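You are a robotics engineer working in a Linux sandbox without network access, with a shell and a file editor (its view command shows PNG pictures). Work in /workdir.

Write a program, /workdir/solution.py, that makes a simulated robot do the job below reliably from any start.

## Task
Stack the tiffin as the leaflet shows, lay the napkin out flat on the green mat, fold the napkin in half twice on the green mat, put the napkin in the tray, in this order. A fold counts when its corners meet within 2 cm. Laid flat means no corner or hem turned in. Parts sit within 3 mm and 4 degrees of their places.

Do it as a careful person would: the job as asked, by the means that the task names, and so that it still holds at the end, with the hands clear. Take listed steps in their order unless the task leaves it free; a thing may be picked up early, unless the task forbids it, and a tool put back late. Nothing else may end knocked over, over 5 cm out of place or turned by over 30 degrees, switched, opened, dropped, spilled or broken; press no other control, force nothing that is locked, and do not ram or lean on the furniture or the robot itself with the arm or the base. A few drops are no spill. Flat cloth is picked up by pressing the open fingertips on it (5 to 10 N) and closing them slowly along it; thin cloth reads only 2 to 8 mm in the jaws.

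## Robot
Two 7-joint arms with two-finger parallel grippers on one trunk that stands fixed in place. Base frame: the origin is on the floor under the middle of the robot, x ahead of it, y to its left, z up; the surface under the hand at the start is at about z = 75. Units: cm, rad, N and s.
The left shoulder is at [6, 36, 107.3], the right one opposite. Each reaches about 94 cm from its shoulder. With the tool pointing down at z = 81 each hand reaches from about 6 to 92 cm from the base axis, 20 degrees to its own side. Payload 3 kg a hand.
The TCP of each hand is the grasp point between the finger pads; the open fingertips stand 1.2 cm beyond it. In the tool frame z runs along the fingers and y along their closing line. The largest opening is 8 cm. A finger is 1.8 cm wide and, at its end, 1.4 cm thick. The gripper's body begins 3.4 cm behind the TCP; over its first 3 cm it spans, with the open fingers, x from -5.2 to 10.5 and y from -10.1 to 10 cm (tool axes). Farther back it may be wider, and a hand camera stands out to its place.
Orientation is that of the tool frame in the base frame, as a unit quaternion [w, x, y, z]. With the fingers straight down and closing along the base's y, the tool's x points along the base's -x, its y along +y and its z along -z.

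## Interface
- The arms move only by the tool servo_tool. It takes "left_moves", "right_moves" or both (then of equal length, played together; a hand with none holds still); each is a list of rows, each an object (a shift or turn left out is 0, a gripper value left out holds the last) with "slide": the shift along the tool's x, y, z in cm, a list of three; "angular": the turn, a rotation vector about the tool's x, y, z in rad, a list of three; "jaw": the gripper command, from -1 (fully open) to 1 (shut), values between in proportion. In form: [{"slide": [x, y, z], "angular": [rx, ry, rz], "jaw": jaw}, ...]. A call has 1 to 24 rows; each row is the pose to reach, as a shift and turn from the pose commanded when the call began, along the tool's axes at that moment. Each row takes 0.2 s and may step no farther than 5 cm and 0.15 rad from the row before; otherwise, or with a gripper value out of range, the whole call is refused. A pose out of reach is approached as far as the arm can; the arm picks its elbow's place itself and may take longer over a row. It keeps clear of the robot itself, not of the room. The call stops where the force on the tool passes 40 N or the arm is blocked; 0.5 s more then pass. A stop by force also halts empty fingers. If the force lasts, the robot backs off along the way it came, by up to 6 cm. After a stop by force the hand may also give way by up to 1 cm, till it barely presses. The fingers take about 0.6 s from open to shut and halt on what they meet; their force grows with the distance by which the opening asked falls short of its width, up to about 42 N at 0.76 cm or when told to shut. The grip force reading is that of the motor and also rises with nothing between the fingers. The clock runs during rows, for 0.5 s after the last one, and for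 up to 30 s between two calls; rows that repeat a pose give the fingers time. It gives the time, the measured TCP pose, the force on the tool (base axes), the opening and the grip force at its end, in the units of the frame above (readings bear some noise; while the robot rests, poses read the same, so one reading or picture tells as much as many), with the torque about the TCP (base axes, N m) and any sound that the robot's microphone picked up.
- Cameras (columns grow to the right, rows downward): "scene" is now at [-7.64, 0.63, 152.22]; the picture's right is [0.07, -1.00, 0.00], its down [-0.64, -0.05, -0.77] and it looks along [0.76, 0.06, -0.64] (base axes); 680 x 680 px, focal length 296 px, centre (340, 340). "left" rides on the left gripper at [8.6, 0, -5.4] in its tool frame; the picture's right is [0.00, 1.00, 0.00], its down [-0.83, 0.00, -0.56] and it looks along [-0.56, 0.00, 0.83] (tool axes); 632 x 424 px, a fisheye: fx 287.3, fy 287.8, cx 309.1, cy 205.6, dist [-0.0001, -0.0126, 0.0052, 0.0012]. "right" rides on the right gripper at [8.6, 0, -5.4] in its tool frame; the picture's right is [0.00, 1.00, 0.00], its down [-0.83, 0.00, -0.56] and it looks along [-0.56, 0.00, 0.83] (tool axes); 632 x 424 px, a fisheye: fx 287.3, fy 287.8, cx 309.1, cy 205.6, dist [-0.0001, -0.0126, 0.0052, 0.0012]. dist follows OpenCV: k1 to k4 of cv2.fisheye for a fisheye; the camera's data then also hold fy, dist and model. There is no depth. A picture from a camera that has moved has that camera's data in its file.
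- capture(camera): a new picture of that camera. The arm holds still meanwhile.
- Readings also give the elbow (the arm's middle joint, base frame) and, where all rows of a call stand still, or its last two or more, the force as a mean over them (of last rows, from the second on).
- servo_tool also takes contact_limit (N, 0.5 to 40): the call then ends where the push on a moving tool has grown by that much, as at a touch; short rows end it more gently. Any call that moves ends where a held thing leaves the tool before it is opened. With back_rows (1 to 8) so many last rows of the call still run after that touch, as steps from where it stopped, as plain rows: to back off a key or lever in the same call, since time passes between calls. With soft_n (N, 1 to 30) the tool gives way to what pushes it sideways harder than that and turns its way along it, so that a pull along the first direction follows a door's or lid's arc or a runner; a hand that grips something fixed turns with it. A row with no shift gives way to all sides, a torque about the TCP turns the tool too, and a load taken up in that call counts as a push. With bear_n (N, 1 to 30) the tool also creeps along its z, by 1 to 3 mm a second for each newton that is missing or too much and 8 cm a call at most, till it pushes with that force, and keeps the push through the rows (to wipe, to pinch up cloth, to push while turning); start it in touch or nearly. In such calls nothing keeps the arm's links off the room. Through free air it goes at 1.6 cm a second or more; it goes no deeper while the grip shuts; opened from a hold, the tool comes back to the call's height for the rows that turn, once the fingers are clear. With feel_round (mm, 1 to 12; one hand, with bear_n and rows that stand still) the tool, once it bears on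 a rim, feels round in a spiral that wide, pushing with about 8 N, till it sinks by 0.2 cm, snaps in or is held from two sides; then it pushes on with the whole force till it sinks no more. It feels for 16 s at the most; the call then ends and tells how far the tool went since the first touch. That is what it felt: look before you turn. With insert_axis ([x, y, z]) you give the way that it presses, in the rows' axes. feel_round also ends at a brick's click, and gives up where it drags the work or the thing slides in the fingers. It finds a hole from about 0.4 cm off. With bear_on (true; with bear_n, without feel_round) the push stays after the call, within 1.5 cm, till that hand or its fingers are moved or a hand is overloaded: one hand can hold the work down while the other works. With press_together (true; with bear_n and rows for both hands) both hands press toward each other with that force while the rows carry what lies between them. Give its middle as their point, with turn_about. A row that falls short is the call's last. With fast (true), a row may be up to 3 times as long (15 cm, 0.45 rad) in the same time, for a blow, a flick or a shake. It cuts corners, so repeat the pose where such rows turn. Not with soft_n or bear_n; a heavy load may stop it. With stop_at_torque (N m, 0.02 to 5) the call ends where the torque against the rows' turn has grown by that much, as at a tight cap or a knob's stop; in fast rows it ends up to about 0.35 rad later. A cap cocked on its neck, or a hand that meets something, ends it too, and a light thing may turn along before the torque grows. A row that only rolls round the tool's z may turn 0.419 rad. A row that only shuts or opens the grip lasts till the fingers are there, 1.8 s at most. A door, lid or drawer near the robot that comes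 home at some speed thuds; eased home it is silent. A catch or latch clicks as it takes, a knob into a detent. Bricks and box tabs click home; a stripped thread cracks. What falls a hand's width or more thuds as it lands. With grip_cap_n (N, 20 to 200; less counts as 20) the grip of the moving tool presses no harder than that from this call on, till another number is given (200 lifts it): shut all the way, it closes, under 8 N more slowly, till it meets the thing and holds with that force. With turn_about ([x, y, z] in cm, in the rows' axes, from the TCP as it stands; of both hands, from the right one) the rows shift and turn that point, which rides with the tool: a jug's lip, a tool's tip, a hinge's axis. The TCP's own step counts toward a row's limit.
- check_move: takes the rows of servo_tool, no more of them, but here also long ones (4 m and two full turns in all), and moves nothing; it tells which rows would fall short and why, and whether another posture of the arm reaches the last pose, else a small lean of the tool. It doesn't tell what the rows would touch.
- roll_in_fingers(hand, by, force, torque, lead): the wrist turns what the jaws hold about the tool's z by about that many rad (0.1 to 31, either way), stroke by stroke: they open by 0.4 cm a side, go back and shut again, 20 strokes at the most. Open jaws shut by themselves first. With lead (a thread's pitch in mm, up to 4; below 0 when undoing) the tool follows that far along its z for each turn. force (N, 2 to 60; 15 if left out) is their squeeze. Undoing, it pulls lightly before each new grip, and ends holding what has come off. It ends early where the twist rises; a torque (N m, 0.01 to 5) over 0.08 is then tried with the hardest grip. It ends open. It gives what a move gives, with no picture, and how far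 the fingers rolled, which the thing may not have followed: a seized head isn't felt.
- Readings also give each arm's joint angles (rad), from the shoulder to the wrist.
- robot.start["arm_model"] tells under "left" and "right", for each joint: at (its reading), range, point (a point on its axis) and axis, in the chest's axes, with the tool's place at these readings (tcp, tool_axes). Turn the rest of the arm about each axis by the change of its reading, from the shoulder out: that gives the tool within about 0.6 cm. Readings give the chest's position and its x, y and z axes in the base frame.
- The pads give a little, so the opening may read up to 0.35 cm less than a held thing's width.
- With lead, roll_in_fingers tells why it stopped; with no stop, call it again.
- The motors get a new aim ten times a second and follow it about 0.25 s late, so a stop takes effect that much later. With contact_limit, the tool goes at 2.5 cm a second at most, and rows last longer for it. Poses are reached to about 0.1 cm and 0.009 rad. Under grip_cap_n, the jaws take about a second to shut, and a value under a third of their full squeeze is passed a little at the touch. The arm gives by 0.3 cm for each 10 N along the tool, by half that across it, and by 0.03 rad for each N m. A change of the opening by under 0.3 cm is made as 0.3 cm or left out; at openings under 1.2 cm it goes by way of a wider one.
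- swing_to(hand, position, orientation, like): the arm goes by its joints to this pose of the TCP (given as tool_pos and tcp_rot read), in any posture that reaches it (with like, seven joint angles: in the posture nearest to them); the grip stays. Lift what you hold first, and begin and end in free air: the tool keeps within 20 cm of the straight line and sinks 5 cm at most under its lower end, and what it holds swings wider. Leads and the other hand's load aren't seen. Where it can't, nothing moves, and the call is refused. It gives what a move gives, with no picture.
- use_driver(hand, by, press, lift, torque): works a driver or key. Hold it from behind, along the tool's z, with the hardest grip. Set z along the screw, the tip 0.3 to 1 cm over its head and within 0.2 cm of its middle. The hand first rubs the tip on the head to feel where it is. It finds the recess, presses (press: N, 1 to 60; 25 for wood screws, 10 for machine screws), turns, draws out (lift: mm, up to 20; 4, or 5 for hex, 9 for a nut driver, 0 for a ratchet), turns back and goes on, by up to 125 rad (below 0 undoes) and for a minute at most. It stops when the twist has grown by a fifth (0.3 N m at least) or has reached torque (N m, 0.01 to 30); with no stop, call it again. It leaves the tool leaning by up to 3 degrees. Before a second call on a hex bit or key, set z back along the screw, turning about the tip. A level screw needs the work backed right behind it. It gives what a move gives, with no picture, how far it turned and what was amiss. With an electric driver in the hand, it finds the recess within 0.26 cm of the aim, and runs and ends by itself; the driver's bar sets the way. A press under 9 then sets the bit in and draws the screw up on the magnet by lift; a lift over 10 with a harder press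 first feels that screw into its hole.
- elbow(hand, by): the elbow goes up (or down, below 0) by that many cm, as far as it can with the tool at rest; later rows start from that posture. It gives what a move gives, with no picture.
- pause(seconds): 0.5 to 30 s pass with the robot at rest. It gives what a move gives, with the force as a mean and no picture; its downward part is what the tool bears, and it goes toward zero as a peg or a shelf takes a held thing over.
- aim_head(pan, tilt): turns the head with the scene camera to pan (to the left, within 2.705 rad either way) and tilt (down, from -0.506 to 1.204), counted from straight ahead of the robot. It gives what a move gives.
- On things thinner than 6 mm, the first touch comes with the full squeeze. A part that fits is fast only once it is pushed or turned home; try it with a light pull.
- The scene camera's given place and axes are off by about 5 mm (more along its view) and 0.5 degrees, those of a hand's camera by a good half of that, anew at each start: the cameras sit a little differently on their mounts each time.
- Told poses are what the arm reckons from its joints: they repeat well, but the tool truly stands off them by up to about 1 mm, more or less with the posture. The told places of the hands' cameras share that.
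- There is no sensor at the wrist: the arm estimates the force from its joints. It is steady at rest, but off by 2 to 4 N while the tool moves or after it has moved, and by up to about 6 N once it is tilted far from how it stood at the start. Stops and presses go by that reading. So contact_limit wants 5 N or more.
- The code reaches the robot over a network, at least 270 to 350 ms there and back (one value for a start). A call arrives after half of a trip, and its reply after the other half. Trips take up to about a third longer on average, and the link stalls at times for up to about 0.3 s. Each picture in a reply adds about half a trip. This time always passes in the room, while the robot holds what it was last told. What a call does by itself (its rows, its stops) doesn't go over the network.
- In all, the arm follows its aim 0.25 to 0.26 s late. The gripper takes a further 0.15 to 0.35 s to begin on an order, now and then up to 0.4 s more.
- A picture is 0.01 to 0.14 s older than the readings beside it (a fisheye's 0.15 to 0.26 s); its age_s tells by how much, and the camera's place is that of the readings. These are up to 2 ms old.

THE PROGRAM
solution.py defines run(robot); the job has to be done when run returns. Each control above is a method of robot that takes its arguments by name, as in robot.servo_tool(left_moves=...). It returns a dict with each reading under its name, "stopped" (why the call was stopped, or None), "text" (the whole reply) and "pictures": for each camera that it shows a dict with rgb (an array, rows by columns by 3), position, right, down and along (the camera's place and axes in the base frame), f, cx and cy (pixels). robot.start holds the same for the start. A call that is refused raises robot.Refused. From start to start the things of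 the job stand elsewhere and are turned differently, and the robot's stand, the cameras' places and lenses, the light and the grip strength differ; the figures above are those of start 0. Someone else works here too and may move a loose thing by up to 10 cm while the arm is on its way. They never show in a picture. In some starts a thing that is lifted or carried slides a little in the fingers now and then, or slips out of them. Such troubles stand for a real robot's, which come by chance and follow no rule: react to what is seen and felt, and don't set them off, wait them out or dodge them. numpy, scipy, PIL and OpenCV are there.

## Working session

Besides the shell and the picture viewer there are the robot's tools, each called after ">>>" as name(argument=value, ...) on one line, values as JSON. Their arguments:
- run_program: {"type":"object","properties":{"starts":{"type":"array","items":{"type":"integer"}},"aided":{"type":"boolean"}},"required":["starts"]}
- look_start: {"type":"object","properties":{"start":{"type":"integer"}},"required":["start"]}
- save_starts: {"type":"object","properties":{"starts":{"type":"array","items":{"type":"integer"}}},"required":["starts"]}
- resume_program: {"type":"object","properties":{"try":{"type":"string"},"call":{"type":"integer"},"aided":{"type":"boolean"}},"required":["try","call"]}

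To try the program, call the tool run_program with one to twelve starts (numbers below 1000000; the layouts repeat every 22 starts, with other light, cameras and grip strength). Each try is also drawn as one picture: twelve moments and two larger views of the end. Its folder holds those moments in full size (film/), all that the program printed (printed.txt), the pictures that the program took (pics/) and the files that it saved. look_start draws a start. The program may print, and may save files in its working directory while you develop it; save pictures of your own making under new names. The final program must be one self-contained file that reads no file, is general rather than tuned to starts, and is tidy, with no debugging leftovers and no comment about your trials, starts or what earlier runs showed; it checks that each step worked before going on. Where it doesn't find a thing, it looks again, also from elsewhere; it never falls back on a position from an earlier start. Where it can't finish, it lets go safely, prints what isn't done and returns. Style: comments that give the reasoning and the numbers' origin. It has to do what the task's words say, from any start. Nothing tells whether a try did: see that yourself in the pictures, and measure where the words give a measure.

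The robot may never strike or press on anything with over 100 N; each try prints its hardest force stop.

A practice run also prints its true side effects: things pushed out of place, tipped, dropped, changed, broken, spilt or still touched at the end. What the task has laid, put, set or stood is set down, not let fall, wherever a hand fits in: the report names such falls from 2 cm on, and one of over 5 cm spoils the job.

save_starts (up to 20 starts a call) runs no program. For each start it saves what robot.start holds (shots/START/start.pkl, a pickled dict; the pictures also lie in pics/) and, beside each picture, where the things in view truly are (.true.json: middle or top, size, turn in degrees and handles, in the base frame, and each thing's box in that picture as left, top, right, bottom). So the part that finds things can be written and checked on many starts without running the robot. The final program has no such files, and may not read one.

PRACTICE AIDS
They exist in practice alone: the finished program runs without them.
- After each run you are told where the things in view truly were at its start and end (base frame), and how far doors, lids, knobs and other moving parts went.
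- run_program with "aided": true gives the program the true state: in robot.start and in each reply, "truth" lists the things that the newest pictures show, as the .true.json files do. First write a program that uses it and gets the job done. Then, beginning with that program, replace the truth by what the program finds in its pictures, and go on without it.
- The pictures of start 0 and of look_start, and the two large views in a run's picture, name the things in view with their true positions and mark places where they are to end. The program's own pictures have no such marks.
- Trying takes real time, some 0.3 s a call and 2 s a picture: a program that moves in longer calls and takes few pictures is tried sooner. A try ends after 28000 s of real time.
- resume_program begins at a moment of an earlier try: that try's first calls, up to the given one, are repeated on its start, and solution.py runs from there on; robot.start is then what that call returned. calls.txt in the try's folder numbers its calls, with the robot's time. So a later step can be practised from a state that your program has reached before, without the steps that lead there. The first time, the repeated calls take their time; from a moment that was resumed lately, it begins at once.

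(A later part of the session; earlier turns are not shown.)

```bash
cd /workdir; cat src/d_cell.py; cat src/g_cloth.py
```

```text
# ---------------------------------------------------------------- the robot at its table

OVER = 97.0     # a hand at this height clears the stacked tiffin (90.5), even with a tin (4.6) hanging from it


def hand_boxes(opening):
    """Middles and half sizes of boxes round the fingers, knuckles, body, camera and wrist (tool frame)."""
    y = opening / 2
    spans = np.array([((-1.0, 1.0), (-y - 1.5, y + 1.5), (-1.0, 1.2)),
                      ((-1.3, 1.3), (-y - 3.6, y + 3.6), (-3.4, -1.0)),
                      ((-5.2, 5.2), (-10.1, 10.1), (-13.0, -3.4)),
                      ((5.2, 10.5), (-3.5, 3.5), (-10.0, -3.4)),
                      ((-6.0, 6.0), (-6.0, 6.0), (-30.0, -13.0))])
    return spans.mean(2), np.ptp(spans, axis=2) / 2


def gap_to(points, p, opening):
    """The least distance from the points to a hand in this pose."""
    middles, halves = hand_boxes(opening)
    beyond = np.abs(((points - p[:3]) @ tool_axes(p))[:, None] - middles) - halves
    return np.linalg.norm(np.maximum(beyond, 0.0), axis=-1).min()


def apart(p, q):
    """Whether hands in these poses keep the 3 cm from each other that the robot asks for."""
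    points = np.concatenate([middle + half * box_points(*[(-1, 1)] * 3, count=(5, 9, 3)) for middle, half in zip(*hand_boxes(8))])
    return gap_to(q[:3] + points @ tool_axes(q).T, p, 8) > 3.0


def reaches(hand, p):
    """The arm is not quite straight, and its last joint (-3.65 to 2.08 on the left) is off its stops."""
    return stretch(hand, p) < 70.5 and -3.3 < SIDE[hand] * (p[3] - azimuth(hand, p)) < 1.85


class Cell:
    """Takes pictures, knows what stands where, and keeps the hands clear of it."""

    def __init__(self, robot):
        self.arms = Arms(robot)
        self.mounts = {hand: np.zeros(6) for hand in HANDS}
        self.mat = None
        self.obstacles = {}

    def picture(self, hand):
        data = self.arms.robot.capture(camera=hand)['pictures'][hand]
        return Picture(data, self.arms.at[hand], self.arms.width(hand), self.mounts[hand])

    def clearance(self, p, opening, ignore=()):
        """The least distance from a hand in this pose to the known things, and from its body to the table."""
        points = np.concatenate([points for name, points in self.obstacles.items() if name not in ignore])
        (middles, halves), up = hand_boxes(opening), tool_axes(p)[2]
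        return min(gap_to(points, p, opening), p[2] + (middles @ up - halves @ np.abs(up))[2:].min() - TABLE)

    @staticmethod
    def parked(hand):
        return pose((30.0, 64.0 * SIDE[hand]), 104.0)

    def out_of_the_way(self, hand):
        return dist(self.arms.at[hand][:3], self.parked(hand)[:3]) < 2

    def park(self, hand):
        """Takes the hand out to its side, where a shoulder or wrist that has turned over is swung back."""
        arms, goal = self.arms, self.parked(hand)
        if dist(arms.at[hand][:3], goal[:3]) > 1:
            self.fly({hand: goal})
        joints = arms.reply[hand + '_joint angles']
        if np.abs(joints[:5:2]).max() > 1.5 or joints[5] < 0 or dist(arms.at[hand][:3], goal[:3]) > 2:
            print('SWING', hand, joints)
            arms.at[hand] = goal
            arms.note(arms.robot.swing_to(hand=hand, position=goal[:3].tolist(), orientation=[0, 0, 1, 0],
                                          like=[azimuth(hand, goal), 0, 0, 2.2, 0, 1.0, azimuth(hand, goal)]))

    def fly(self, goals, **options):
        """Takes the hands up, across and down to {hand: pose}."""
        arms = self.arms
        if 'opening' in options and min(arms.at[hand][2] for hand in goals) < TABLE + 8:
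            arms.rise(goals, TABLE + 9)     # the fingers move only clear of things
        return arms.move({hand: [shifted(p, z=max(p[2], OVER)) for p in (arms.at[hand], goal)] + [goal]
                          for hand, goal in goals.items()}, **options)

    def travel(self, hand, goal, **options):
        """Takes one hand to the goal. The other gets out of the way first, unless it holds something."""
        if not self.arms.holds(OTHER[hand]):
            self.park(OTHER[hand])
        return self.fly({hand: goal}, **options)

    def look(self, hand, target, height=30.0, turn=0.0, back=9.0):
        self.travel(hand, view_pose(hand, np.asarray(target, float), height, turn, back), opening=8)
        return self.picture(hand)

    def survey(self):
        """Finds the mat and, by its edges seen from several sides, how the hands' cameras are mounted."""
        for hand, y in (('left', 8), ('right', -25), ('left', 40), ('right', 0)):
            mat = rough_mat(self.look(hand, (64, y), 38, back=14))
            if mat is None:
                continue
            views = {hand: self.mat_views(hand, mat) for hand in (hand, OTHER[hand])}
            self.mat, self.mounts, quality = calibrate(views, mat)
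            if quality > 0.7:
                break
        else:
            raise GiveUp('the green mat is not to be seen')
        # The leaflet stands right behind the mat, is up to 4 cm wider on a side and leans back 0.6 cm a cm.
        leaflet = box_points((0, 0), (-23, 23), (0, 27), count=(1, 24, 14))
        leaflet[:, 0] = self.mat[3] / 2 + 0.4 + 0.6 * leaflet[:, 2]
        self.obstacles['leaflet'] = turned(leaflet, self.mat[2]) + lifted(self.mat[:2], TABLE)

    def mat_views(self, hand, mat):
        """Two views from above and two from close by: only near and far together tell a shift from a turn."""
        pictures = [self.look(hand, mat[:2], turn=turn) for turn in (-SIDE[hand], SIDE[hand])]
        near_edge = mat[:2] - heading(mat[2]) * (mat[3] / 2 - 1)
        for turn in (0.8, -0.8):
            low = pose(near_edge, MAT + 5, mat[2] + turn)
            if len(pictures) == 2:
                self.travel(hand, low)
            else:
                self.arms.go(hand, low)
            pictures.append(self.picture(hand))
        return pictures


# ---------------------------------------------------------------- handling cloth

AHEAD, LEFT = np.array([1.0, 0.0]), np.array([0.0, 1.0])
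CLOTH = MAT + 0.15      # the height of fingertips that press on the napkin
SKIM = 0.028            # with this pitch one pad bears, and the other stands 1 to 2.5 mm higher


def by_pad(stance, spot, z, way, opening=0.0, pitch=0.0):
    """The pose that puts the tip of one pad at (spot, z) and the other pad `opening` farther along `way`.

    The stance gives the yaw and a lean across the closing line; a pitch leans the fingers along `way`.
    """
    p = pose(spot, z + 0.9 * np.linalg.norm(stance[4:]), stance[3], stance[4:] + way * pitch)
    _, y, fingers = tool_axes(p).T
    p[:3] += y * np.sign(y[:2] @ way) * opening / 2 - fingers * 1.2
    return p


def leaning(hand, yaw, poses, most=0.55):
    """The stance at this yaw that leans the least, yet reaches all of `poses(stance)` or comes nearest to it.

    It leans across the closing line, so that both pads stay on the surface. Towards the camera it can
    lean by 0.28 only before that meets the table.
    """
    stance = pose((0, 0), 0, yaw)
    side = np.sign(heading(yaw) @ heading(azimuth(hand, poses(stance)[-1])))
    for lean in np.arange(0.0, min(most, 0.28 if side > 0 else most) + 0.01, 0.04):
        stance = pose((0, 0), 0, yaw, heading(yaw) * side * lean)
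        if all(stretch(hand, p) < 70.0 for p in poses(stance)):
            break
    return stance


def within_reach(hand, xy, z, yaw):
    """A pose in free air, leaning away from the shoulder as far as the arm needs it."""
    for lean in np.arange(0.0, 0.8, 0.05):
        p = pose(xy, z, yaw, heading(azimuth(hand, xy)) * lean)
        if stretch(hand, p) < 69.5:
            break
    return p


def aloft(hand, xy, z, yaw):
    """A pose for holding the napkin up. Near the robot the fingers lean back; else the upper arm would, and turn over."""
    for lean in np.arange(0.0, 0.56, 0.05):
        p = pose(xy, z, yaw, AHEAD * -lean)
        if stretch(hand, p) > 46.0:
            break
    return p if lean else within_reach(hand, xy, z, yaw)


def paired(hand, spot, z, way, opening=0.0, pitch=0.0):
    """A pose for working with both hands side by side, closing along `way`.

    Both cameras point to the right, away from the tiffin; near the robot the left wrist doesn't get quite round.
    """
    yaw = nearest_turn(bearing(way) + PI / 2, PI / 2, PI)
    if hand == 'left':
        yaw = min(yaw, azimuth(hand, spot) + 2.0)

    def poses(stance):
        return [by_pad(stance, spot, z, way, opening, pitch)]

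    return poses(leaning(hand, yaw, poses))[0]


class Fingers:
    """Takes, lays and smooths cloth."""

    def __init__(self, cell):
        self.cell, self.arms = cell, cell.arms

    def stance(self, hands, way, poses, opening, ignore=()):
        """(hand, stance) that does best at closing along `way` in all of `poses(stance)`, or None."""
        best, best_merit = None, -math.inf
        busy = min(hands, key=lambda hand: abs(self.arms.at[hand][1]))
        for hand, half_turns in itertools.product(hands, range(-2, 3)):
            yaw = nearest_turn(bearing(way) + PI / 2, 0, PI) + half_turns * PI
            leans = [pose((0, 0), 0, yaw, heading(yaw) * lean) for lean in (-0.3, -0.15, 0.15, 0.28)]
            # Near its shoulder the forearm hangs almost straight down; a lean would make the wrist flip.
            for stance in [leaning(hand, yaw, poses)] + leans * (stretch(hand, poses(leans[1])[0]) > 45):
                if all(reaches(hand, p) for p in poses(stance)):
                    gap = min(self.cell.clearance(p, opening, ignore) for p in poses(stance))
                    merit = min(gap, 1.2) - 4 * np.linalg.norm(stance[4:]) - 0.1 * abs(yaw - self.arms.at[hand][3]) \
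                        - 0.5 * (hand != busy)
                    if gap > 0.3 and merit > best_merit:
                        best, best_merit = (hand, stance), merit
        return best

    def approach(self, over, opening, aside=(0.0, 0.0)):
        """Takes the hands to {hand: pose}, a little over the cloth: straight there if they are near, else from above.

        A single hand may come down so far aside, and cover the rest of its way low over the table.
        """
        arms, hand = self.arms, next(iter(over))
        if all(dist(arms.at[hand][:2], p[:2]) < 15 and abs(arms.at[hand][3] - p[3]) < 0.1 and arms.at[hand][2] < 85
               for hand, p in over.items()) and (len(over) > 1 or self.cell.out_of_the_way(OTHER[hand])):
            return arms.move({hand: [shifted(arms.at[hand], z=p[2]), p] for hand, p in over.items()}, opening=opening)
        if len(over) > 1:
            return self.cell.fly(over, opening=opening)
        return self.cell.travel(hand, shifted(over[hand], aside), opening=opening) \
            and (not np.any(aside) or arms.go(hand, over[hand], step=3.0))

    def press(self, poses, opening, force, aside=(0.0, 0.0)):
        """Sets the fingertips down in {hand: pose} and bears on them. False if they don't get there."""
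        arms, hands = self.arms, list(poses)
        if not self.approach({hand: shifted(p, z=p[2] + 5.0) for hand, p in poses.items()}, opening, aside):
            return False
        if arms.move({hand: [shifted(p, z=p[2] + 1.2)] for hand, p in poses.items()}, step=1.0, contact_limit=8):
            arms.touch(hands, min(p[2] for p in poses.values()) - 0.7)
        return all(arms.at[hand][2] < p[2] + 3.0 for hand, p in poses.items()) \
            and arms.jaws(hands, None, None, None, bear_n=force)

    def gather(self, poses, opening, drifts, aside=(0.0, 0.0)):
        """Presses the open fingers on the cloth and shuts them slowly. True if every hand then holds some.

        A hand follows its drift by half of what it closes: so the pad on that side stays where it is.
        """
        arms = self.arms
        if not self.press(poses, opening, 7, aside):
            return False
        for _ in range(4):
            width = max(arms.width(hand) for hand in poses)
            widths = [*np.arange(width - 0.3, 1.3, -0.3)[:21], 0, 0, 0]
            if not arms.play({hand: [(shifted(arms.at[hand], drifts[hand] * (width - w) / 2 * (width > 1.3)), w) for w in widths]
                              for hand in poses}, bear_n=7):
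                arms.jaws(poses, None, None, None, None, bear_n=7)      # a stop takes the push off
            elif max(arms.width(hand) for hand in poses) < 0.6:
                break
        return all(arms.holds(hand) and arms.width(hand) < 2.0 for hand in poses)

    def hang_up(self, left, height, most=30.0):
        """Lifts what both hands hold, takes the left hand to that place and the right one beside it, and draws
        the cloth taut, which undoes the creases between them. Gives their span."""
        arms = self.arms
        arms.move({hand: [within_reach(hand, arms.at[hand][:2], MAT + 8.0, arms.at[hand][3]),
                          aloft(hand, arms.at[hand][:2], MAT + height, arms.at[hand][3])] for hand in HANDS}, step=3.0)
        start, line = dict(arms.at), arms.at['left'][:2] - arms.at['right'][:2]
        span, ways = max(np.linalg.norm(line), 19.5), {hand: [] for hand in HANDS}
        for share in (0.33, 0.67, 1.0):
            spot = start['left'][:2] + (left - start['left'][:2]) * share
            line_now = heading(bearing(line) + (PI / 2 - bearing(line)) * share) * span
            for hand, xy in zip(HANDS, (spot, spot - line_now)):
                yaw = start[hand][3] + (paired(hand, xy, MAT + height, AHEAD)[3] - start[hand][3]) * share
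                ways[hand].append(aloft(hand, xy, MAT + height, yaw))
        arms.move(ways, step=3.0)
        # A hem is taut at about 23. A diagonal goes on giving, and past 30 the napkin narrows to a rope.
        slack = arms.go('right', shifted(arms.at['right'], LEFT * min(span - most, 0.0)), step=0.35, contact_limit=5)
        print('tight', span, dist(arms.at['left'][:2], arms.at['right'][:2]), arms.reply['left_wrist_force'], arms.reply['right_wrist_force'])
        return dist(arms.at['left'][:2], arms.at['right'][:2]) - 0.7 * (not slack)

    def let_go(self, hand):
        self.arms.jaws([hand], 2.5, 4.5, 4.5)
        self.arms.rise([hand], TABLE + 12, step=2.5)

    def lay(self, poses_at, hang, run_up=5.0, landing=((3.0, 2.8, 0.9), (0.0, 1.3, 1.0))):
        """Lays what hangs `hang` below the fingertips, so that it trails out flat behind them.

        `poses_at(back, height, pitch)` gives {hand: pose} that far short of the end and over the surface.
        """
        arms = self.arms
        start = poses_at(hang + run_up, hang + 3.0, 0.0)
        arms.move({hand: [shifted(arms.at[hand], z=p[2]), p, p, p, p] for hand, p in start.items()}, step=2.5)
        path = [poses_at(*point) for point in ((hang + run_up - 1.0, hang + 1.0, 0.0), (0.57 * hang, 0.48 * hang, 0.6), *landing)]
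        return all(arms.holds(hand) for hand in start) \
            and arms.move({hand: [poses[hand] for poses in path] for hand in start}, step=1.5) \
            and all(arms.holds(hand) for hand in start)

    def sweep(self, poses_at, run, opening=4.5):
        """Lets go of what has been laid and tips the pleat that was held forward, with the trailing pad.

        `poses_at(ahead, height, opening)` gives {hand: pose} with that pad so far on and over the surface.
        """
        arms = self.arms
        path = [(poses_at(0.0, 1.5, w), w) for w in (1.5, (1.5 + opening) / 2, opening, opening, opening)]
        path += [(poses_at(ahead, 1.3, opening), None) for ahead in np.linspace(0, run, math.ceil(run / 0.8) + 1)[1:]]
        hands = list(path[0][0])
        arms.play({hand: [(poses[hand], w) for poses, w in path] for hand in hands})
        arms.touch(hands, min(arms.at[hand][2] for hand in hands) - 1.5)
        arms.jaws(hands, None, None, None, bear_n=6)
        lift = [poses_at(run - 0.3, 2.5, opening), poses_at(run - 2.0, 6.5, opening)]
        arms.move({hand: [poses[hand] for poses in lift] for hand in hands}, step=2.0)

    def open_on(self, poses_at, first, last):
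        """Sets the fingertips down and opens them from one width to another; `poses_at(opening)` gives {hand: pose}."""
        arms, start = self.arms, poses_at(first)
        if not self.press(start, first, 6):
            return False
        # The jaws follow their orders two rows later than the arm, so the arm gets its own that much later.
        widths = [*np.arange(max(first + 0.5, 1.3), last, 0.5), last, last, last]
        path = [poses_at(late) for late in [first, first] + widths]
        arms.play({hand: [(arms.at[hand] + poses[hand] - p, w) for poses, w in zip(path, widths)]
                   for hand, p in start.items()}, bear_n=6)
        arms.rise(start, max(p[2] for p in start.values()) + 4.3, step=1.5)
        return True

    def stroke(self, pin, way, first, last, pitch=0.0, z=CLOTH):
        """Pins the cloth with one pad and strokes it along `way` with the other, from one opening to another.

        Level, the stroking pad draws a pleat out. With a slight pitch it skims over flat cloth,
        so that it can't drag that along, and turns over only what lies folded back or stands up.
        """
        plan = self.stance(HANDS, way, lambda stance: [by_pad(stance, pin, z, way, w, pitch) for w in (first, last)], last)
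        return bool(plan) and self.open_on(lambda w: {plan[0]: by_pad(plan[1], pin, z, way, w, pitch)}, first, last)

    def dab(self, spot, way, opening, z, slant):
        """Presses a fold down with both pads. They come in at a slant, so that it rolls outwards and not back."""
        def poses(stance):
            return [by_pad(stance, spot - way * opening / 2, z, way, opening)]

        plan = self.stance(HANDS, way, poses, opening)
        if plan:
            arms, hand, p = self.arms, plan[0], poses(plan[1])[0]
            if self.approach({hand: shifted(p, -slant, p[2] + 4.5)}, opening):
                arms.go(hand, shifted(p, -slant, p[2] + 2.0), shifted(p, z=p[2] + 0.5), step=0.8)
                arms.touch([hand], p[2] - 1.0)
                arms.jaws([hand], None, None, None, bear_n=8)
                arms.rise([hand], p[2] + 4.5, step=1.5)

    def drag(self, spot, shift, z=CLOTH):
        """Bears on the cloth with the shut fingers and slides it along. False if no hand can."""
        for way in (AHEAD, LEFT, unit(AHEAD + LEFT), unit(AHEAD - LEFT)):
            def poses(stance):
                return [by_pad(stance, xy, z, way) for xy in (spot, spot + shift)]

            plan = self.stance(HANDS, way, poses, 0.0)
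            if plan and self.press({plan[0]: poses(plan[1])[0]}, 0.0, 5):
                self.arms.go(plan[0], shifted(self.arms.at[plan[0]], shift), step=0.6, bear_n=5)
                self.arms.rise([plan[0]], z + 5.5, step=1.5, opening=1.5)
                return True
        return False

    def put_down(self, hands=HANDS):
        """Lowers whatever the hands hold to the mat, lets go and takes them out of the way."""
        arms = self.arms
        for hand in sorted(hands, key=arms.holds):
            if arms.holds(hand) and arms.at[hand][2] > TABLE + 8 and not arms.holds(OTHER[hand]) or \
                    arms.holds(hand) and hand == 'left' and arms.at[hand][1] > self.cell.mat[1] + 12:
                low = pose(self.cell.mat[:2] - (12, 0), MAT + 3.0, azimuth(hand, self.cell.mat[:2]))
                arms.go(hand, within_reach(hand, arms.at[hand][:2], TABLE + 40, arms.at[hand][3]),
                        within_reach(hand, low[:2] + (12, 0), TABLE + 40, low[3]), low, step=3.0)
            if arms.holds(hand) or arms.at[hand][2] < TABLE + 8:
                self.let_go(hand)
            self.cell.park(hand)
```

```bash
cd /workdir; cat src/h_napkin.py
```

```text
# ---------------------------------------------------------------- the napkin

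class Napkin:
    """Lays the napkin flat, folds it twice and puts it in the tray. What goes wrong is begun anew."""

    def __init__(self, cell):
        self.cell, self.arms, self.fingers = cell, cell.arms, Fingers(cell)
        self.mat = cell.mat[:2]
        self.near_edge = self.mat[0] - cell.mat[3] / 2
        # The napkin's line on the mat, which leaves the hands room beside the tiffin.
        self.lane = self.mat[1] - 1.4
        self.place = None
        self.tray = None
        self.open_corner = self.mat     # where the napkin's corners were last meant to meet

    def finish(self):
        self.find_tray()
        for _ in range(8):
            flat = self.spread()
            strip = self.fold_across(flat)
            quarter = strip and self.fold_along(strip)
            if quarter and self.put_in_tray(quarter):
                return
            self.fingers.put_down()
        raise GiveUp('the napkin does not stay folded')

    # ------------------------------------------------------------ looking

    def nearer(self, xy):
        return 'left' if xy[1] > 5 else 'right'

    def find_tray(self, hands=HANDS):
        places = ([self.tray[0]] if self.tray else []) + [self.mat + (-9, y) for y in (-33, -45, -22, 33)]
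        for place in places:
            hand = self.nearer(place) if len(hands) > 1 else hands[0]
            self.tray = find_tray(self.cell.look(hand, place, 32, back=6), place)
            if self.tray is not None:
                rim = box_points((-10.2, 10.2), (-10.2, 10.2), (TRAY_RIM, TRAY_RIM), (15, 15, 1))
                rim = rim[np.abs(rim[:, :2]).max(1) > 10]
                self.cell.obstacles['tray'] = turned(rim, self.tray[1]) + lifted(self.tray[0], 0.0)
                return
        raise GiveUp('the tray is not to be seen')

    def look(self, z=CLOTH):
        """A sight of the whole napkin: where it was last, else anywhere on the table."""
        places = [self.place] * (self.place is not None) \
            + [self.mat + shift for shift in ((14, -34), (0, 0), (-22, 0), (-12, -36), (10, 34), (-22, 30))]
        for place in places:
            hand = self.nearer(place)
            for turn in (0.0, 0.7, -0.7):
                sight = Sight(self.cell.look(hand, place, 32, turn - 0.7 * azimuth(hand, place), 7), place, z)
                if not sight.found:
                    break
                if sight.whole and dist(sight.centre, place) < 9:
                    self.place = sight.centre
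                    return sight
                place = sight.centre
        raise GiveUp('the napkin is not to be seen')

    # ------------------------------------------------------------ laying it flat

    def spread(self):
        """Works on the napkin till it lies flat on the mat, and gives its square."""
        turned_over = False
        for _ in range(14):
            sight = self.look()
            _, turn, size = bounding_box(sight.border)
            folded = sight.area > 0.8 * size.prod() and size.min() < 17.0
            wide = sight.area > 0.52 * NAPKIN ** 2 and not folded
            if wide:
                square = Square(sight)
                if turned_over and square.fit > 0.75 and square.gaps.max() < 7.0 and self.on_mat(square, 1.5):
                    sight, square = self.smooth(sight, square)
                if self.is_flat(square) and self.on_mat(square, 0.3):
                    return square
            turned_over = wide and self.turn_over(sight)
            unfolded = folded and size[1] > 24.0 and abs(turn) < 0.3 and self.unfold(Quad(sight.border))
            if not (turned_over or unfolded):
                self.open_up(self.look() if wide else sight, folded)
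            self.fingers.put_down()
        raise GiveUp('the napkin does not come to lie flat')

    def take_corner(self, sight, folded):
        """Takes the best corner in reach: by its looks, by how far it sticks out and how near it is. Gives the hand, or None.

        Of a folded napkin it pinches only the top layer, by its open corner.
        """
        def order(tip):
            if folded:
                return dist(tip.place, self.open_corner)
            return 0.02 * tip.place[0] - tip.likeness - 0.04 * dist(tip.place, sight.centre)

        for hand, tip in itertools.product(('right', 'left'), sorted(sight.tips(), key=order)):
            pin, z = (tip.place - tip.out * 8.5, CLOTH + 0.4) if folded else (tip.place - tip.out * 4.5, CLOTH)
            plan = self.fingers.stance([hand], tip.out, lambda stance: [by_pad(stance, pin, z, tip.out, w) for w in (5.4, 0.0)], 5.4)
            if plan:
                print('tip', hand, tip, folded)
                taken = self.fingers.gather({hand: by_pad(plan[1], pin, z, tip.out, 5.4)}, 5.4, {hand: tip.out * (folded - 1)})
                return hand if taken else None
        raise GiveUp('the napkin is out of reach')

    def trail(self):
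        """Hangs the napkin from the right hand and trails it out from the mat towards that arm's shoulder."""
        arms, y = self.arms, max(self.mat[1] - 14.0, -16.5)     # farther right the left hand doesn't reach its tail
        end = np.array([max(self.near_edge - 13.0, 6.0 + math.sqrt(max(46.0 ** 2 - (y + 36.0) ** 2, 0.0))), y])
        yaw, way = 0.6, heading(0.6)
        self.place = end + way * 17.0
        here, start = arms.at['right'], within_reach('right', end + way * 34.0, TABLE + 37.0, yaw)
        return arms.go('right', within_reach('right', here[:2], TABLE + 20.0, here[3]),
                       within_reach('right', here[:2] + 0.2 * (start[:2] - here[:2]), start[2], here[3]),
                       start, start, start, step=3.5) \
            and arms.go('right', within_reach('right', end + way * 31.0, TABLE + 27.0, yaw),
                        pose(end + way * 15.0, TABLE + 12.0, yaw), pose(end, TABLE + 3.8, yaw), step=2.5) \
            and arms.holds('right')

    def take_second(self, hand, fits):
        """Takes the likeliest corner for which `fits(tip, distance)` holds, while the other hand holds a first one."""
        holder = self.arms.at[OTHER[hand]]
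        view = self.place + ((0, 8) if hand == 'left' else (-2, -13))
        sight = Sight(self.cell.look(hand, view, 31, -0.5 * azimuth(hand, self.place), 7), self.place)
        tips = sight.tips() if sight.found else []
        print('tips', sight.area, [(dist(t.place, holder[:2]), t.likeness) for t in tips])
        # The next corner along a hem is about 24 from the holder's fingers.
        for tip in sorted(tips, key=lambda tip: 0.05 * abs(dist(tip.place, holder[:2]) - 24.0) - tip.likeness):
            line, distance = unit(tip.place - holder[:2]), dist(tip.place, holder[:2])
            if distance < 18.5 or not 0.2 < bearing(line * SIDE[hand]) < 2.0 or not fits(tip, distance):
                continue
            out = across(line) * np.sign(across(line) @ (tip.place - sight.centre))
            edge, back = (edge_in_lane(sight.border, tip.place - line * 2.4, way, 0.5) for way in (out, -out))
            span = np.clip(dist(edge, back) - 1.2, 3.0, 4.5)
            upright = paired(hand, edge - out * span, CLOTH, out, span + 0.9)
            away = by_pad(pose((0, 0), 0, upright[3], line * -0.25), edge - out * span, CLOTH, out, span + 0.9)
            for p in (upright, away):
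                if apart(p, holder) and reaches(hand, p) and self.cell.clearance(p, span + 0.9) > 0.3:
                    print('second', tip, p, span)
                    # Straight from above, the right hand would meet the left forearm.
                    return self.fingers.gather({hand: p}, span + 0.9, {hand: -out}, line * 7.0 * (hand == 'right'))
        return False

    def open_up(self, sight, folded):
        """Opens a crumpled napkin.

        Trailed by one corner it shows a second, mostly the opposite one. Stretched between these it
        lies down as a triangle, whose apex is a neighbour of both.
        """
        if self.take_corner(sight, folded) == 'right' and self.trail() and self.take_second('left', lambda tip, distance: True):
            ends = self.lay_by_two(self.mat + (5.5, -3.5), NAPKIN - 4.5)
            if ends:
                self.release({'right': ends['right']}, 3.0)
                # The left hand holds on, turned and leaning so as to leave room at the apex.
                self.arms.go('left', shifted(self.arms.at['left'], AHEAD * 3.0, MAT + 3.0),
                             pose(ends['left'] + AHEAD * 3.5, MAT + 3.0, 1.1, heading(1.1) * -0.12), step=1.5)
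                if self.take_second('right', lambda tip, distance: tip.likeness > 0.4 and tip.out[0] < -0.85 and distance < 27):
                    self.release(self.lay_by_two(self.mat + (7.0, -3.5), NAPKIN - 4.5), 4.3)

    def lay_by_two(self, middle, hang, most=30.0):
        """Stretches what the hands hold and lays it towards the leaflet, till they stand either side of `middle`.

        Gives {hand: place}.
        """
        left = np.array([middle[0], self.mat[1] + 10.0])        # the left hand's body then just passes the tiffin
        span = min(self.fingers.hang_up(left - AHEAD * (hang + 5.0), hang + 3.0, most), 26.0)
        left[1] = min(left[1], middle[1] + span / 2)
        self.place = left - (9.0, 11.5)
        return self.lay_pair({'left': left, 'right': left - LEFT * span}, hang)

    def lay_pair(self, ends, hang):
        def poses_at(back, height, pitch):
            low = {hand: paired(hand, end - AHEAD * back, MAT + height, AHEAD, 0.0, 0.33 * pitch) for hand, end in ends.items()}
            return low if height < 18 else {hand: aloft(hand, p[:2], p[2], p[3]) for hand, p in low.items()}

        return ends if self.fingers.lay(poses_at, hang) else {}

    def release(self, ends, run):
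        if ends:
            self.fingers.sweep(lambda ahead, height, opening: {
                hand: paired(hand, end + AHEAD * ahead, MAT + height, AHEAD, opening, 0.35) for hand, end in ends.items()}, run, 3.5)

    def fit_together(self, poses, opening):
        return apart(*poses.values()) and all(
            self.cell.clearance(p, opening) > 0.3 and stretch(hand, p) < 70.5 for hand, p in poses.items())

    def near_corners(self, sight):
        """The sight and {hand: corner} of the near hem, once that is drawn out far enough for two hands.

        The triangle's crease leaves a pleat, which draws the left corner in.
        """
        for last in (False, False, True):
            corners = {hand: sight.border[np.argmax(sight.border @ (-1, SIDE[hand]))] for hand in HANDS}
            print('near', corners, [(t.place, t.likeness) for t in sight.tips()])
            if last or dist(*corners.values()) > 24.0 \
                    or not any(tip.likeness > 0.5 and dist(tip.place, corners['left']) < 2.0 for tip in sight.tips()):
                break
            side = unit(sight.border[np.argmax(sight.border @ (1, -1))] - corners['right'])
            shift = corners['right'] + across(side) * (NAPKIN - 1.5) - corners['left']
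            spot = corners['left'] + unit(side - across(side)) * 2.4
            print('drag', corners, shift)
            if not any(self.fingers.drag(spot, unit(shift) * min(np.linalg.norm(shift), 10.0) * share) for share in (1.0, 0.75, 0.5)):
                break
            sight = self.look()
        return sight, corners

    def turn_over(self, sight):
        """Takes the near hem at both ends, lets the napkin hang and lays it on the mat, other side up.

        So the hem that was held ends folded back on top, where a stroke turns it out; laid with the same
        side up, it would be tucked under. False if the hands don't fit.
        """
        span, fingers = 4.5, self.fingers
        sight, corners = self.near_corners(sight)
        line = unit(corners['left'] - corners['right'])
        out = across(line)
        for inset in (2.2, 3.4, 4.6):       # the left hand may need more room beside the tiffin
            spots = {'left': corners['left'] - line * inset, 'right': corners['right'] + line * 2.2}
            poses = {hand: paired(hand, edge_in_lane(sight.border, spot, out) - out * span, CLOTH, out, span + 0.9)
                     for hand, spot in spots.items()}
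            if self.fit_together(poses, span + 0.9):
                break
        else:
            return False
        if fingers.gather(poses, span + 0.9, {hand: -out for hand in HANDS}):
            middle = np.array([self.near_edge + 1.0 + NAPKIN - span, self.lane + (2.2 - inset) / 2])
            ends = self.lay_by_two(middle, NAPKIN - span, NAPKIN - 2.0 - inset)
            self.release(ends, 4.8)
            if ends:
                fingers.open_on(lambda opening: {hand: paired(hand, end + AHEAD * (span - 10.0), CLOTH, AHEAD, opening, SKIM)
                                                 for hand, end in ends.items()}, 0.0, 8.0)
        return True

    def unfold(self, strip):
        """Opens a fold that came out uneven: a pinch takes only the top layer. False if the hands don't fit."""
        poses = self.middle_pinch(strip, 5.2, CLOTH + 0.2)
        if not self.fit_together(poses, 5.2):
            return False
        if self.fingers.gather(poses, 5.2, {hand: np.zeros(2) for hand in HANDS}):
            self.release(self.lay_by_two(self.mat + (6.0, -2.0), 20.0, NAPKIN - 4.4), 1.0)
        return True

    def on_mat(self, shape, leeway):
        offsets = turned(lifted(shape.corners - self.mat, 0.0), -self.cell.mat[2])[:, :2]
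        return np.all(np.abs(offsets) < self.cell.mat[3:] / 2 + leeway)

    @staticmethod
    def is_flat(square):
        return square.gaps.max() < 1.5 and square.gaps[::14].max() < 1.2 and square.excess < 1.0 and square.fit > 0.88

    def smooth(self, sight, square):
        """Strokes turned-in corners and hems out, as long as that helps. Those turned under it can't get at."""
        for _ in range(4):
            print('square', sight.area, square.fit, square.excess, square.gaps.reshape(4, -1).max(1), square.gaps[::14], square.gaps.sum())
            gaps, done = square.gaps.copy(), []
            for k in np.argsort(-gaps)[:np.sum(gaps >= 1.1)]:
                foot = square.feet[k]
                if len(done) < 5 and all(dist(foot, other) > 7.0 for other in done) and self.stroke_out(square, k):
                    done.append(foot)
            if not done:
                break
            before, sight = square.gaps.sum(), self.look()
            square = Square(sight)
            if self.is_flat(square) or square.gaps.sum() > before - 2.0:
                break
        print('square', sight.area, square.fit, square.excess, square.gaps.reshape(4, -1).max(1), square.gaps[::14], square.gaps.sum())
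        return sight, square

    def stroke_out(self, square, k):
        """Strokes towards the k-th point of the hems, as squarely as there is room for."""
        foot, gap, corner = square.feet[k], square.gaps[k], (k + 2) // 14 % 4
        at_corner = (k + 2) % 14 < 5 and square.gaps[14 * corner] > 0.7 * gap or k % 14 == 0
        if at_corner:
            foot, gap = square.feet[14 * corner], square.gaps[14 * corner]
        out = unit((square.corners[corner] if at_corner else square.on_side(k // 14, 0.5)) - square.centre)
        print('stroke', k, gap, foot, out)
        # A flap reaches as far inside the fold as the hem is missing outside it.
        return any(self.fingers.stroke(foot - out * gap - way * np.clip(8.0 - 2 * gap, 2.4, 7.0), way, 0.0, 8.0, SKIM)
                   for way in (heading(bearing(out) + aside) for aside in (0.0, 0.35, -0.35, 0.7, -0.7)))

    # ------------------------------------------------------------ folding

    @staticmethod
    def middle_pinch(shape, opening, z):
        """{hand: pose} astride the line between the middles of the left and the right side, 2.3 inside its ends."""
        spots = {'left': shape.on_side(3, 0.5), 'right': shape.on_side(1, 0.5)}
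        line = unit(spots['left'] - spots['right'])
        return {hand: paired(hand, spot - line * SIDE[hand] * 2.3 + across(line) * opening / 2, z, -across(line), opening)
                for hand, spot in spots.items()}

    PINCH, FOLD, TOW = 3.6, (6.2, 4.0, 6.8, 0.025), (2.6, 0.35)

    def fold_across(self, flat):
        """Pinches the middle line up at both its ends and lays the hanging halves down together."""
        poses = self.middle_pinch(flat, self.PINCH, CLOTH)
        span = dist(poses['left'][:2], poses['right'][:2])
        if not self.fingers.gather(poses, self.PINCH, {hand: np.zeros(2) for hand in HANDS}):
            return None
        x = self.mat[0] + 9.0
        ends = {hand: np.array([x, self.lane + SIDE[hand] * span / 2]) for hand in HANDS}
        self.place = np.array([x - 4.5, self.lane])
        if not self.lay_pair(ends, NAPKIN / 2 - 2.6):
            return None
        self.release(ends, 1.0)
        for y in (-6.8, 6.8):
            self.fingers.dab(np.array([x + 1.5, self.lane + y]), LEFT, 5.4, CLOTH + 0.1, AHEAD * 0.8)
        strip = Quad(self.look(CLOTH + 0.3).border)
        print('strip', strip.corners.ravel(), strip.lengths, strip.gaps, strip.excess)
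        even = strip.lengths[1::2].max() < 13.7 and np.all(np.abs(strip.lengths[::2] - 26.8) < 1.3)
        return strip if even and strip.gaps.max() < 1.3 and strip.excess < 1.1 else None

    def fold_along(self, strip):
        """Turns the left half of the strip over like a page, and strokes out the end that was held."""
        fingers, arms, (span, run, inset, dip) = self.fingers, self.arms, self.FOLD

        def lane(inset):
            return strip.on_side(3, 1 - inset / strip.lengths[3]), strip.on_side(1, inset / strip.lengths[1])

        start, end = lane(inset)
        way = unit(end - start)
        source, target = start + way * span, end - way * (span + 0.9)

        def poses(stance):
            return [by_pad(stance, source, CLOTH, -way, span + 0.9, -dip), by_pad(stance, target + way * run, MAT + 1.8, way, 4.5, 0.35)]

        hand, stance = fingers.stance(HANDS, way, poses, span + 0.9) or (None, None)
        print('fold_along', hand, stance)
        if hand is None or not fingers.gather({hand: poses(stance)[0]}, span + 0.9, {hand: way}):
            return None
        path = [by_pad(stance, source + (target - source) * share, MAT + height, way, 0.0, 0.33 * pitch)
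                for share, height, pitch in ((0.03, 2, 0), (0.25, 7, 0.2), (0.65, 7, 0.8), (0.92, 3.5, 1), (1, 2, 1))]
        if not (arms.go(hand, *path, step=1.5) and arms.holds(hand)):
            return None
        fingers.sweep(lambda ahead, height, opening: {
            hand: by_pad(stance, target + way * ahead, MAT + 0.4 + height, way, opening, 0.35)}, run)
        self.place, self.open_corner = end - way * 7.0, strip.corners[1]
        for inset in (2.3, 10.0):
            fingers.stroke(lane(inset)[1] - way * 8.3, way, 0.0, 8.0, SKIM, CLOTH + 0.4)
        fingers.dab(end - way * 11.7, across(way), 7.0, CLOTH + 0.4, way * 0.3)
        quarter = Quad(self.look(CLOTH + 0.6).border)
        print('quarter', quarter.corners.ravel(), quarter.lengths, quarter.gaps, quarter.excess)
        return quarter if self.is_quarter(quarter) else None

    @staticmethod
    def is_quarter(quad):
        return 11.8 < quad.lengths.min() and quad.lengths.max() < 14.0 and quad.gaps.max() < 1.1 and quad.excess < 0.9

    # ------------------------------------------------------------ into the tray

    def tow_path(self, hand, take, out, way, bend):
        """The poses from taking an edge that faces `out` till it is set down in the tray, heading along `way`.

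        The path bends with a radius of 7.5 till it heads for the rim. The hand turns with the napkin,
        whose drag acts about 5.5 behind it.
        """
        middle, spot = self.tray[0], take[:2] - out * 2.95
        spots, course, entry = [spot + out * 1.5], bearing(out), middle - way * 14.0
        while dist(spots[-1], entry) > 1.5 and len(spots) < 60:
            course += bend * min((bend * (bearing(entry - spots[-1]) - course) + 1.0) % (2 * PI) - 1.0, 1.5 / 7.5)
            spots.append(spots[-1] + heading(course) * 1.5)
        path, tail = [take], spot - out * 5.5
        for xy in spots + [middle + way * ahead for ahead in np.arange(-12.5, 2.6, 1.5)]:
            tail = xy - unit(xy - tail) * 5.5
            rise = np.clip((20.0 - dist(xy, middle)) / 6.0, 0.0, 1.0)
            p = within_reach(hand, xy, TRAY_RIM + TIP + 1.2 + (self.TOW[0] - 1.2) * rise, nearest_turn(bearing(xy - tail) + PI / 2, path[-1][3], PI))
            path.append(pose(p, p[2], p[3], p[4:] + unit(tail - xy) * self.TOW[1] * rise))
        return path + [within_reach(hand, middle + way * ahead, TRAY_FLOOR + TIP + height, path[-1][3])
                       for ahead, height in ((3.8, 1.7), (3.3, 0.6))]

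    def tow_plan(self, edge, out):
        """(hand, poses) for the shortest tow that keeps the fingers upright and crosses a rim squarely; or None."""
        def poses(stance):
            return [by_pad(stance, edge - out * 5.0, CLOTH + 0.4, out, 5.9, -0.06)]

        (middle, turn), best, least = self.tray, None, 3.0
        for hand, half_turns, bend, skew in itertools.product(HANDS, (-1, 0, 1), (1, -1), (0.0, 0.2, -0.2, 0.4, -0.4)):
            take = poses(leaning(hand, nearest_turn(bearing(out) + PI / 2, 0, PI) + half_turns * PI, poses))[0]
            if reaches(hand, take):
                way = heading(nearest_turn(turn, bearing(middle - edge - across(out) * bend * 15.0), PI / 2) + skew)
                path = self.tow_path(hand, take, out, way, bend)
                cost = 2 * max(abs(p[4:] @ heading(p[3])) for p in path) + 0.03 * len(path) + abs(skew)
                if cost < least and all(reaches(hand, p) and self.cell.clearance(p, 2.5) > 0.3 for p in path[::-1]):
                    best, least = (hand, path), cost
        return best

    def put_in_tray(self, quarter):
        """Tows the folded napkin over the rim by its last fold. Hung up, its layers would fan out."""
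        fingers, arms = self.fingers, self.arms
        self.find_tray()
        out = quarter.out[3]
        hand, path = self.tow_plan(quarter.on_side(3, 0.5), out) or (None, None)
        print('tow', hand, path and (len(path), path[0], path[-1]))
        if hand is None or not fingers.gather({hand: path[0]}, 5.9, {hand: -out}):
            return False
        if not (arms.go(hand, *path[1:-2], step=1.6) and arms.holds(hand)):
            return False
        self.place = self.tray[0]
        self.open_corner = self.place + turned(lifted(quarter.corners[1] - quarter.centre, 0.0), path[-1][3] - path[0][3])[:2]
        arms.go(hand, *path[-2:], step=1.0, contact_limit=10)
        arms.jaws([hand], 1.5, 2.5, 2.5, 2.5)
        arms.rise([hand], TABLE + 8, step=1.5)
        self.find_tray()
        laid = Quad(self.look(TRAY_FLOOR + 0.8).border)
        print('laid', laid.corners.ravel(), laid.lengths, laid.gaps, laid.excess, self.tray)
        inside = turned(lifted(laid.border - self.tray[0], 0.0), -self.tray[1])[:, :2]
        return self.is_quarter(laid) and np.abs(inside).max() < TRAY / 2 - 0.6
```

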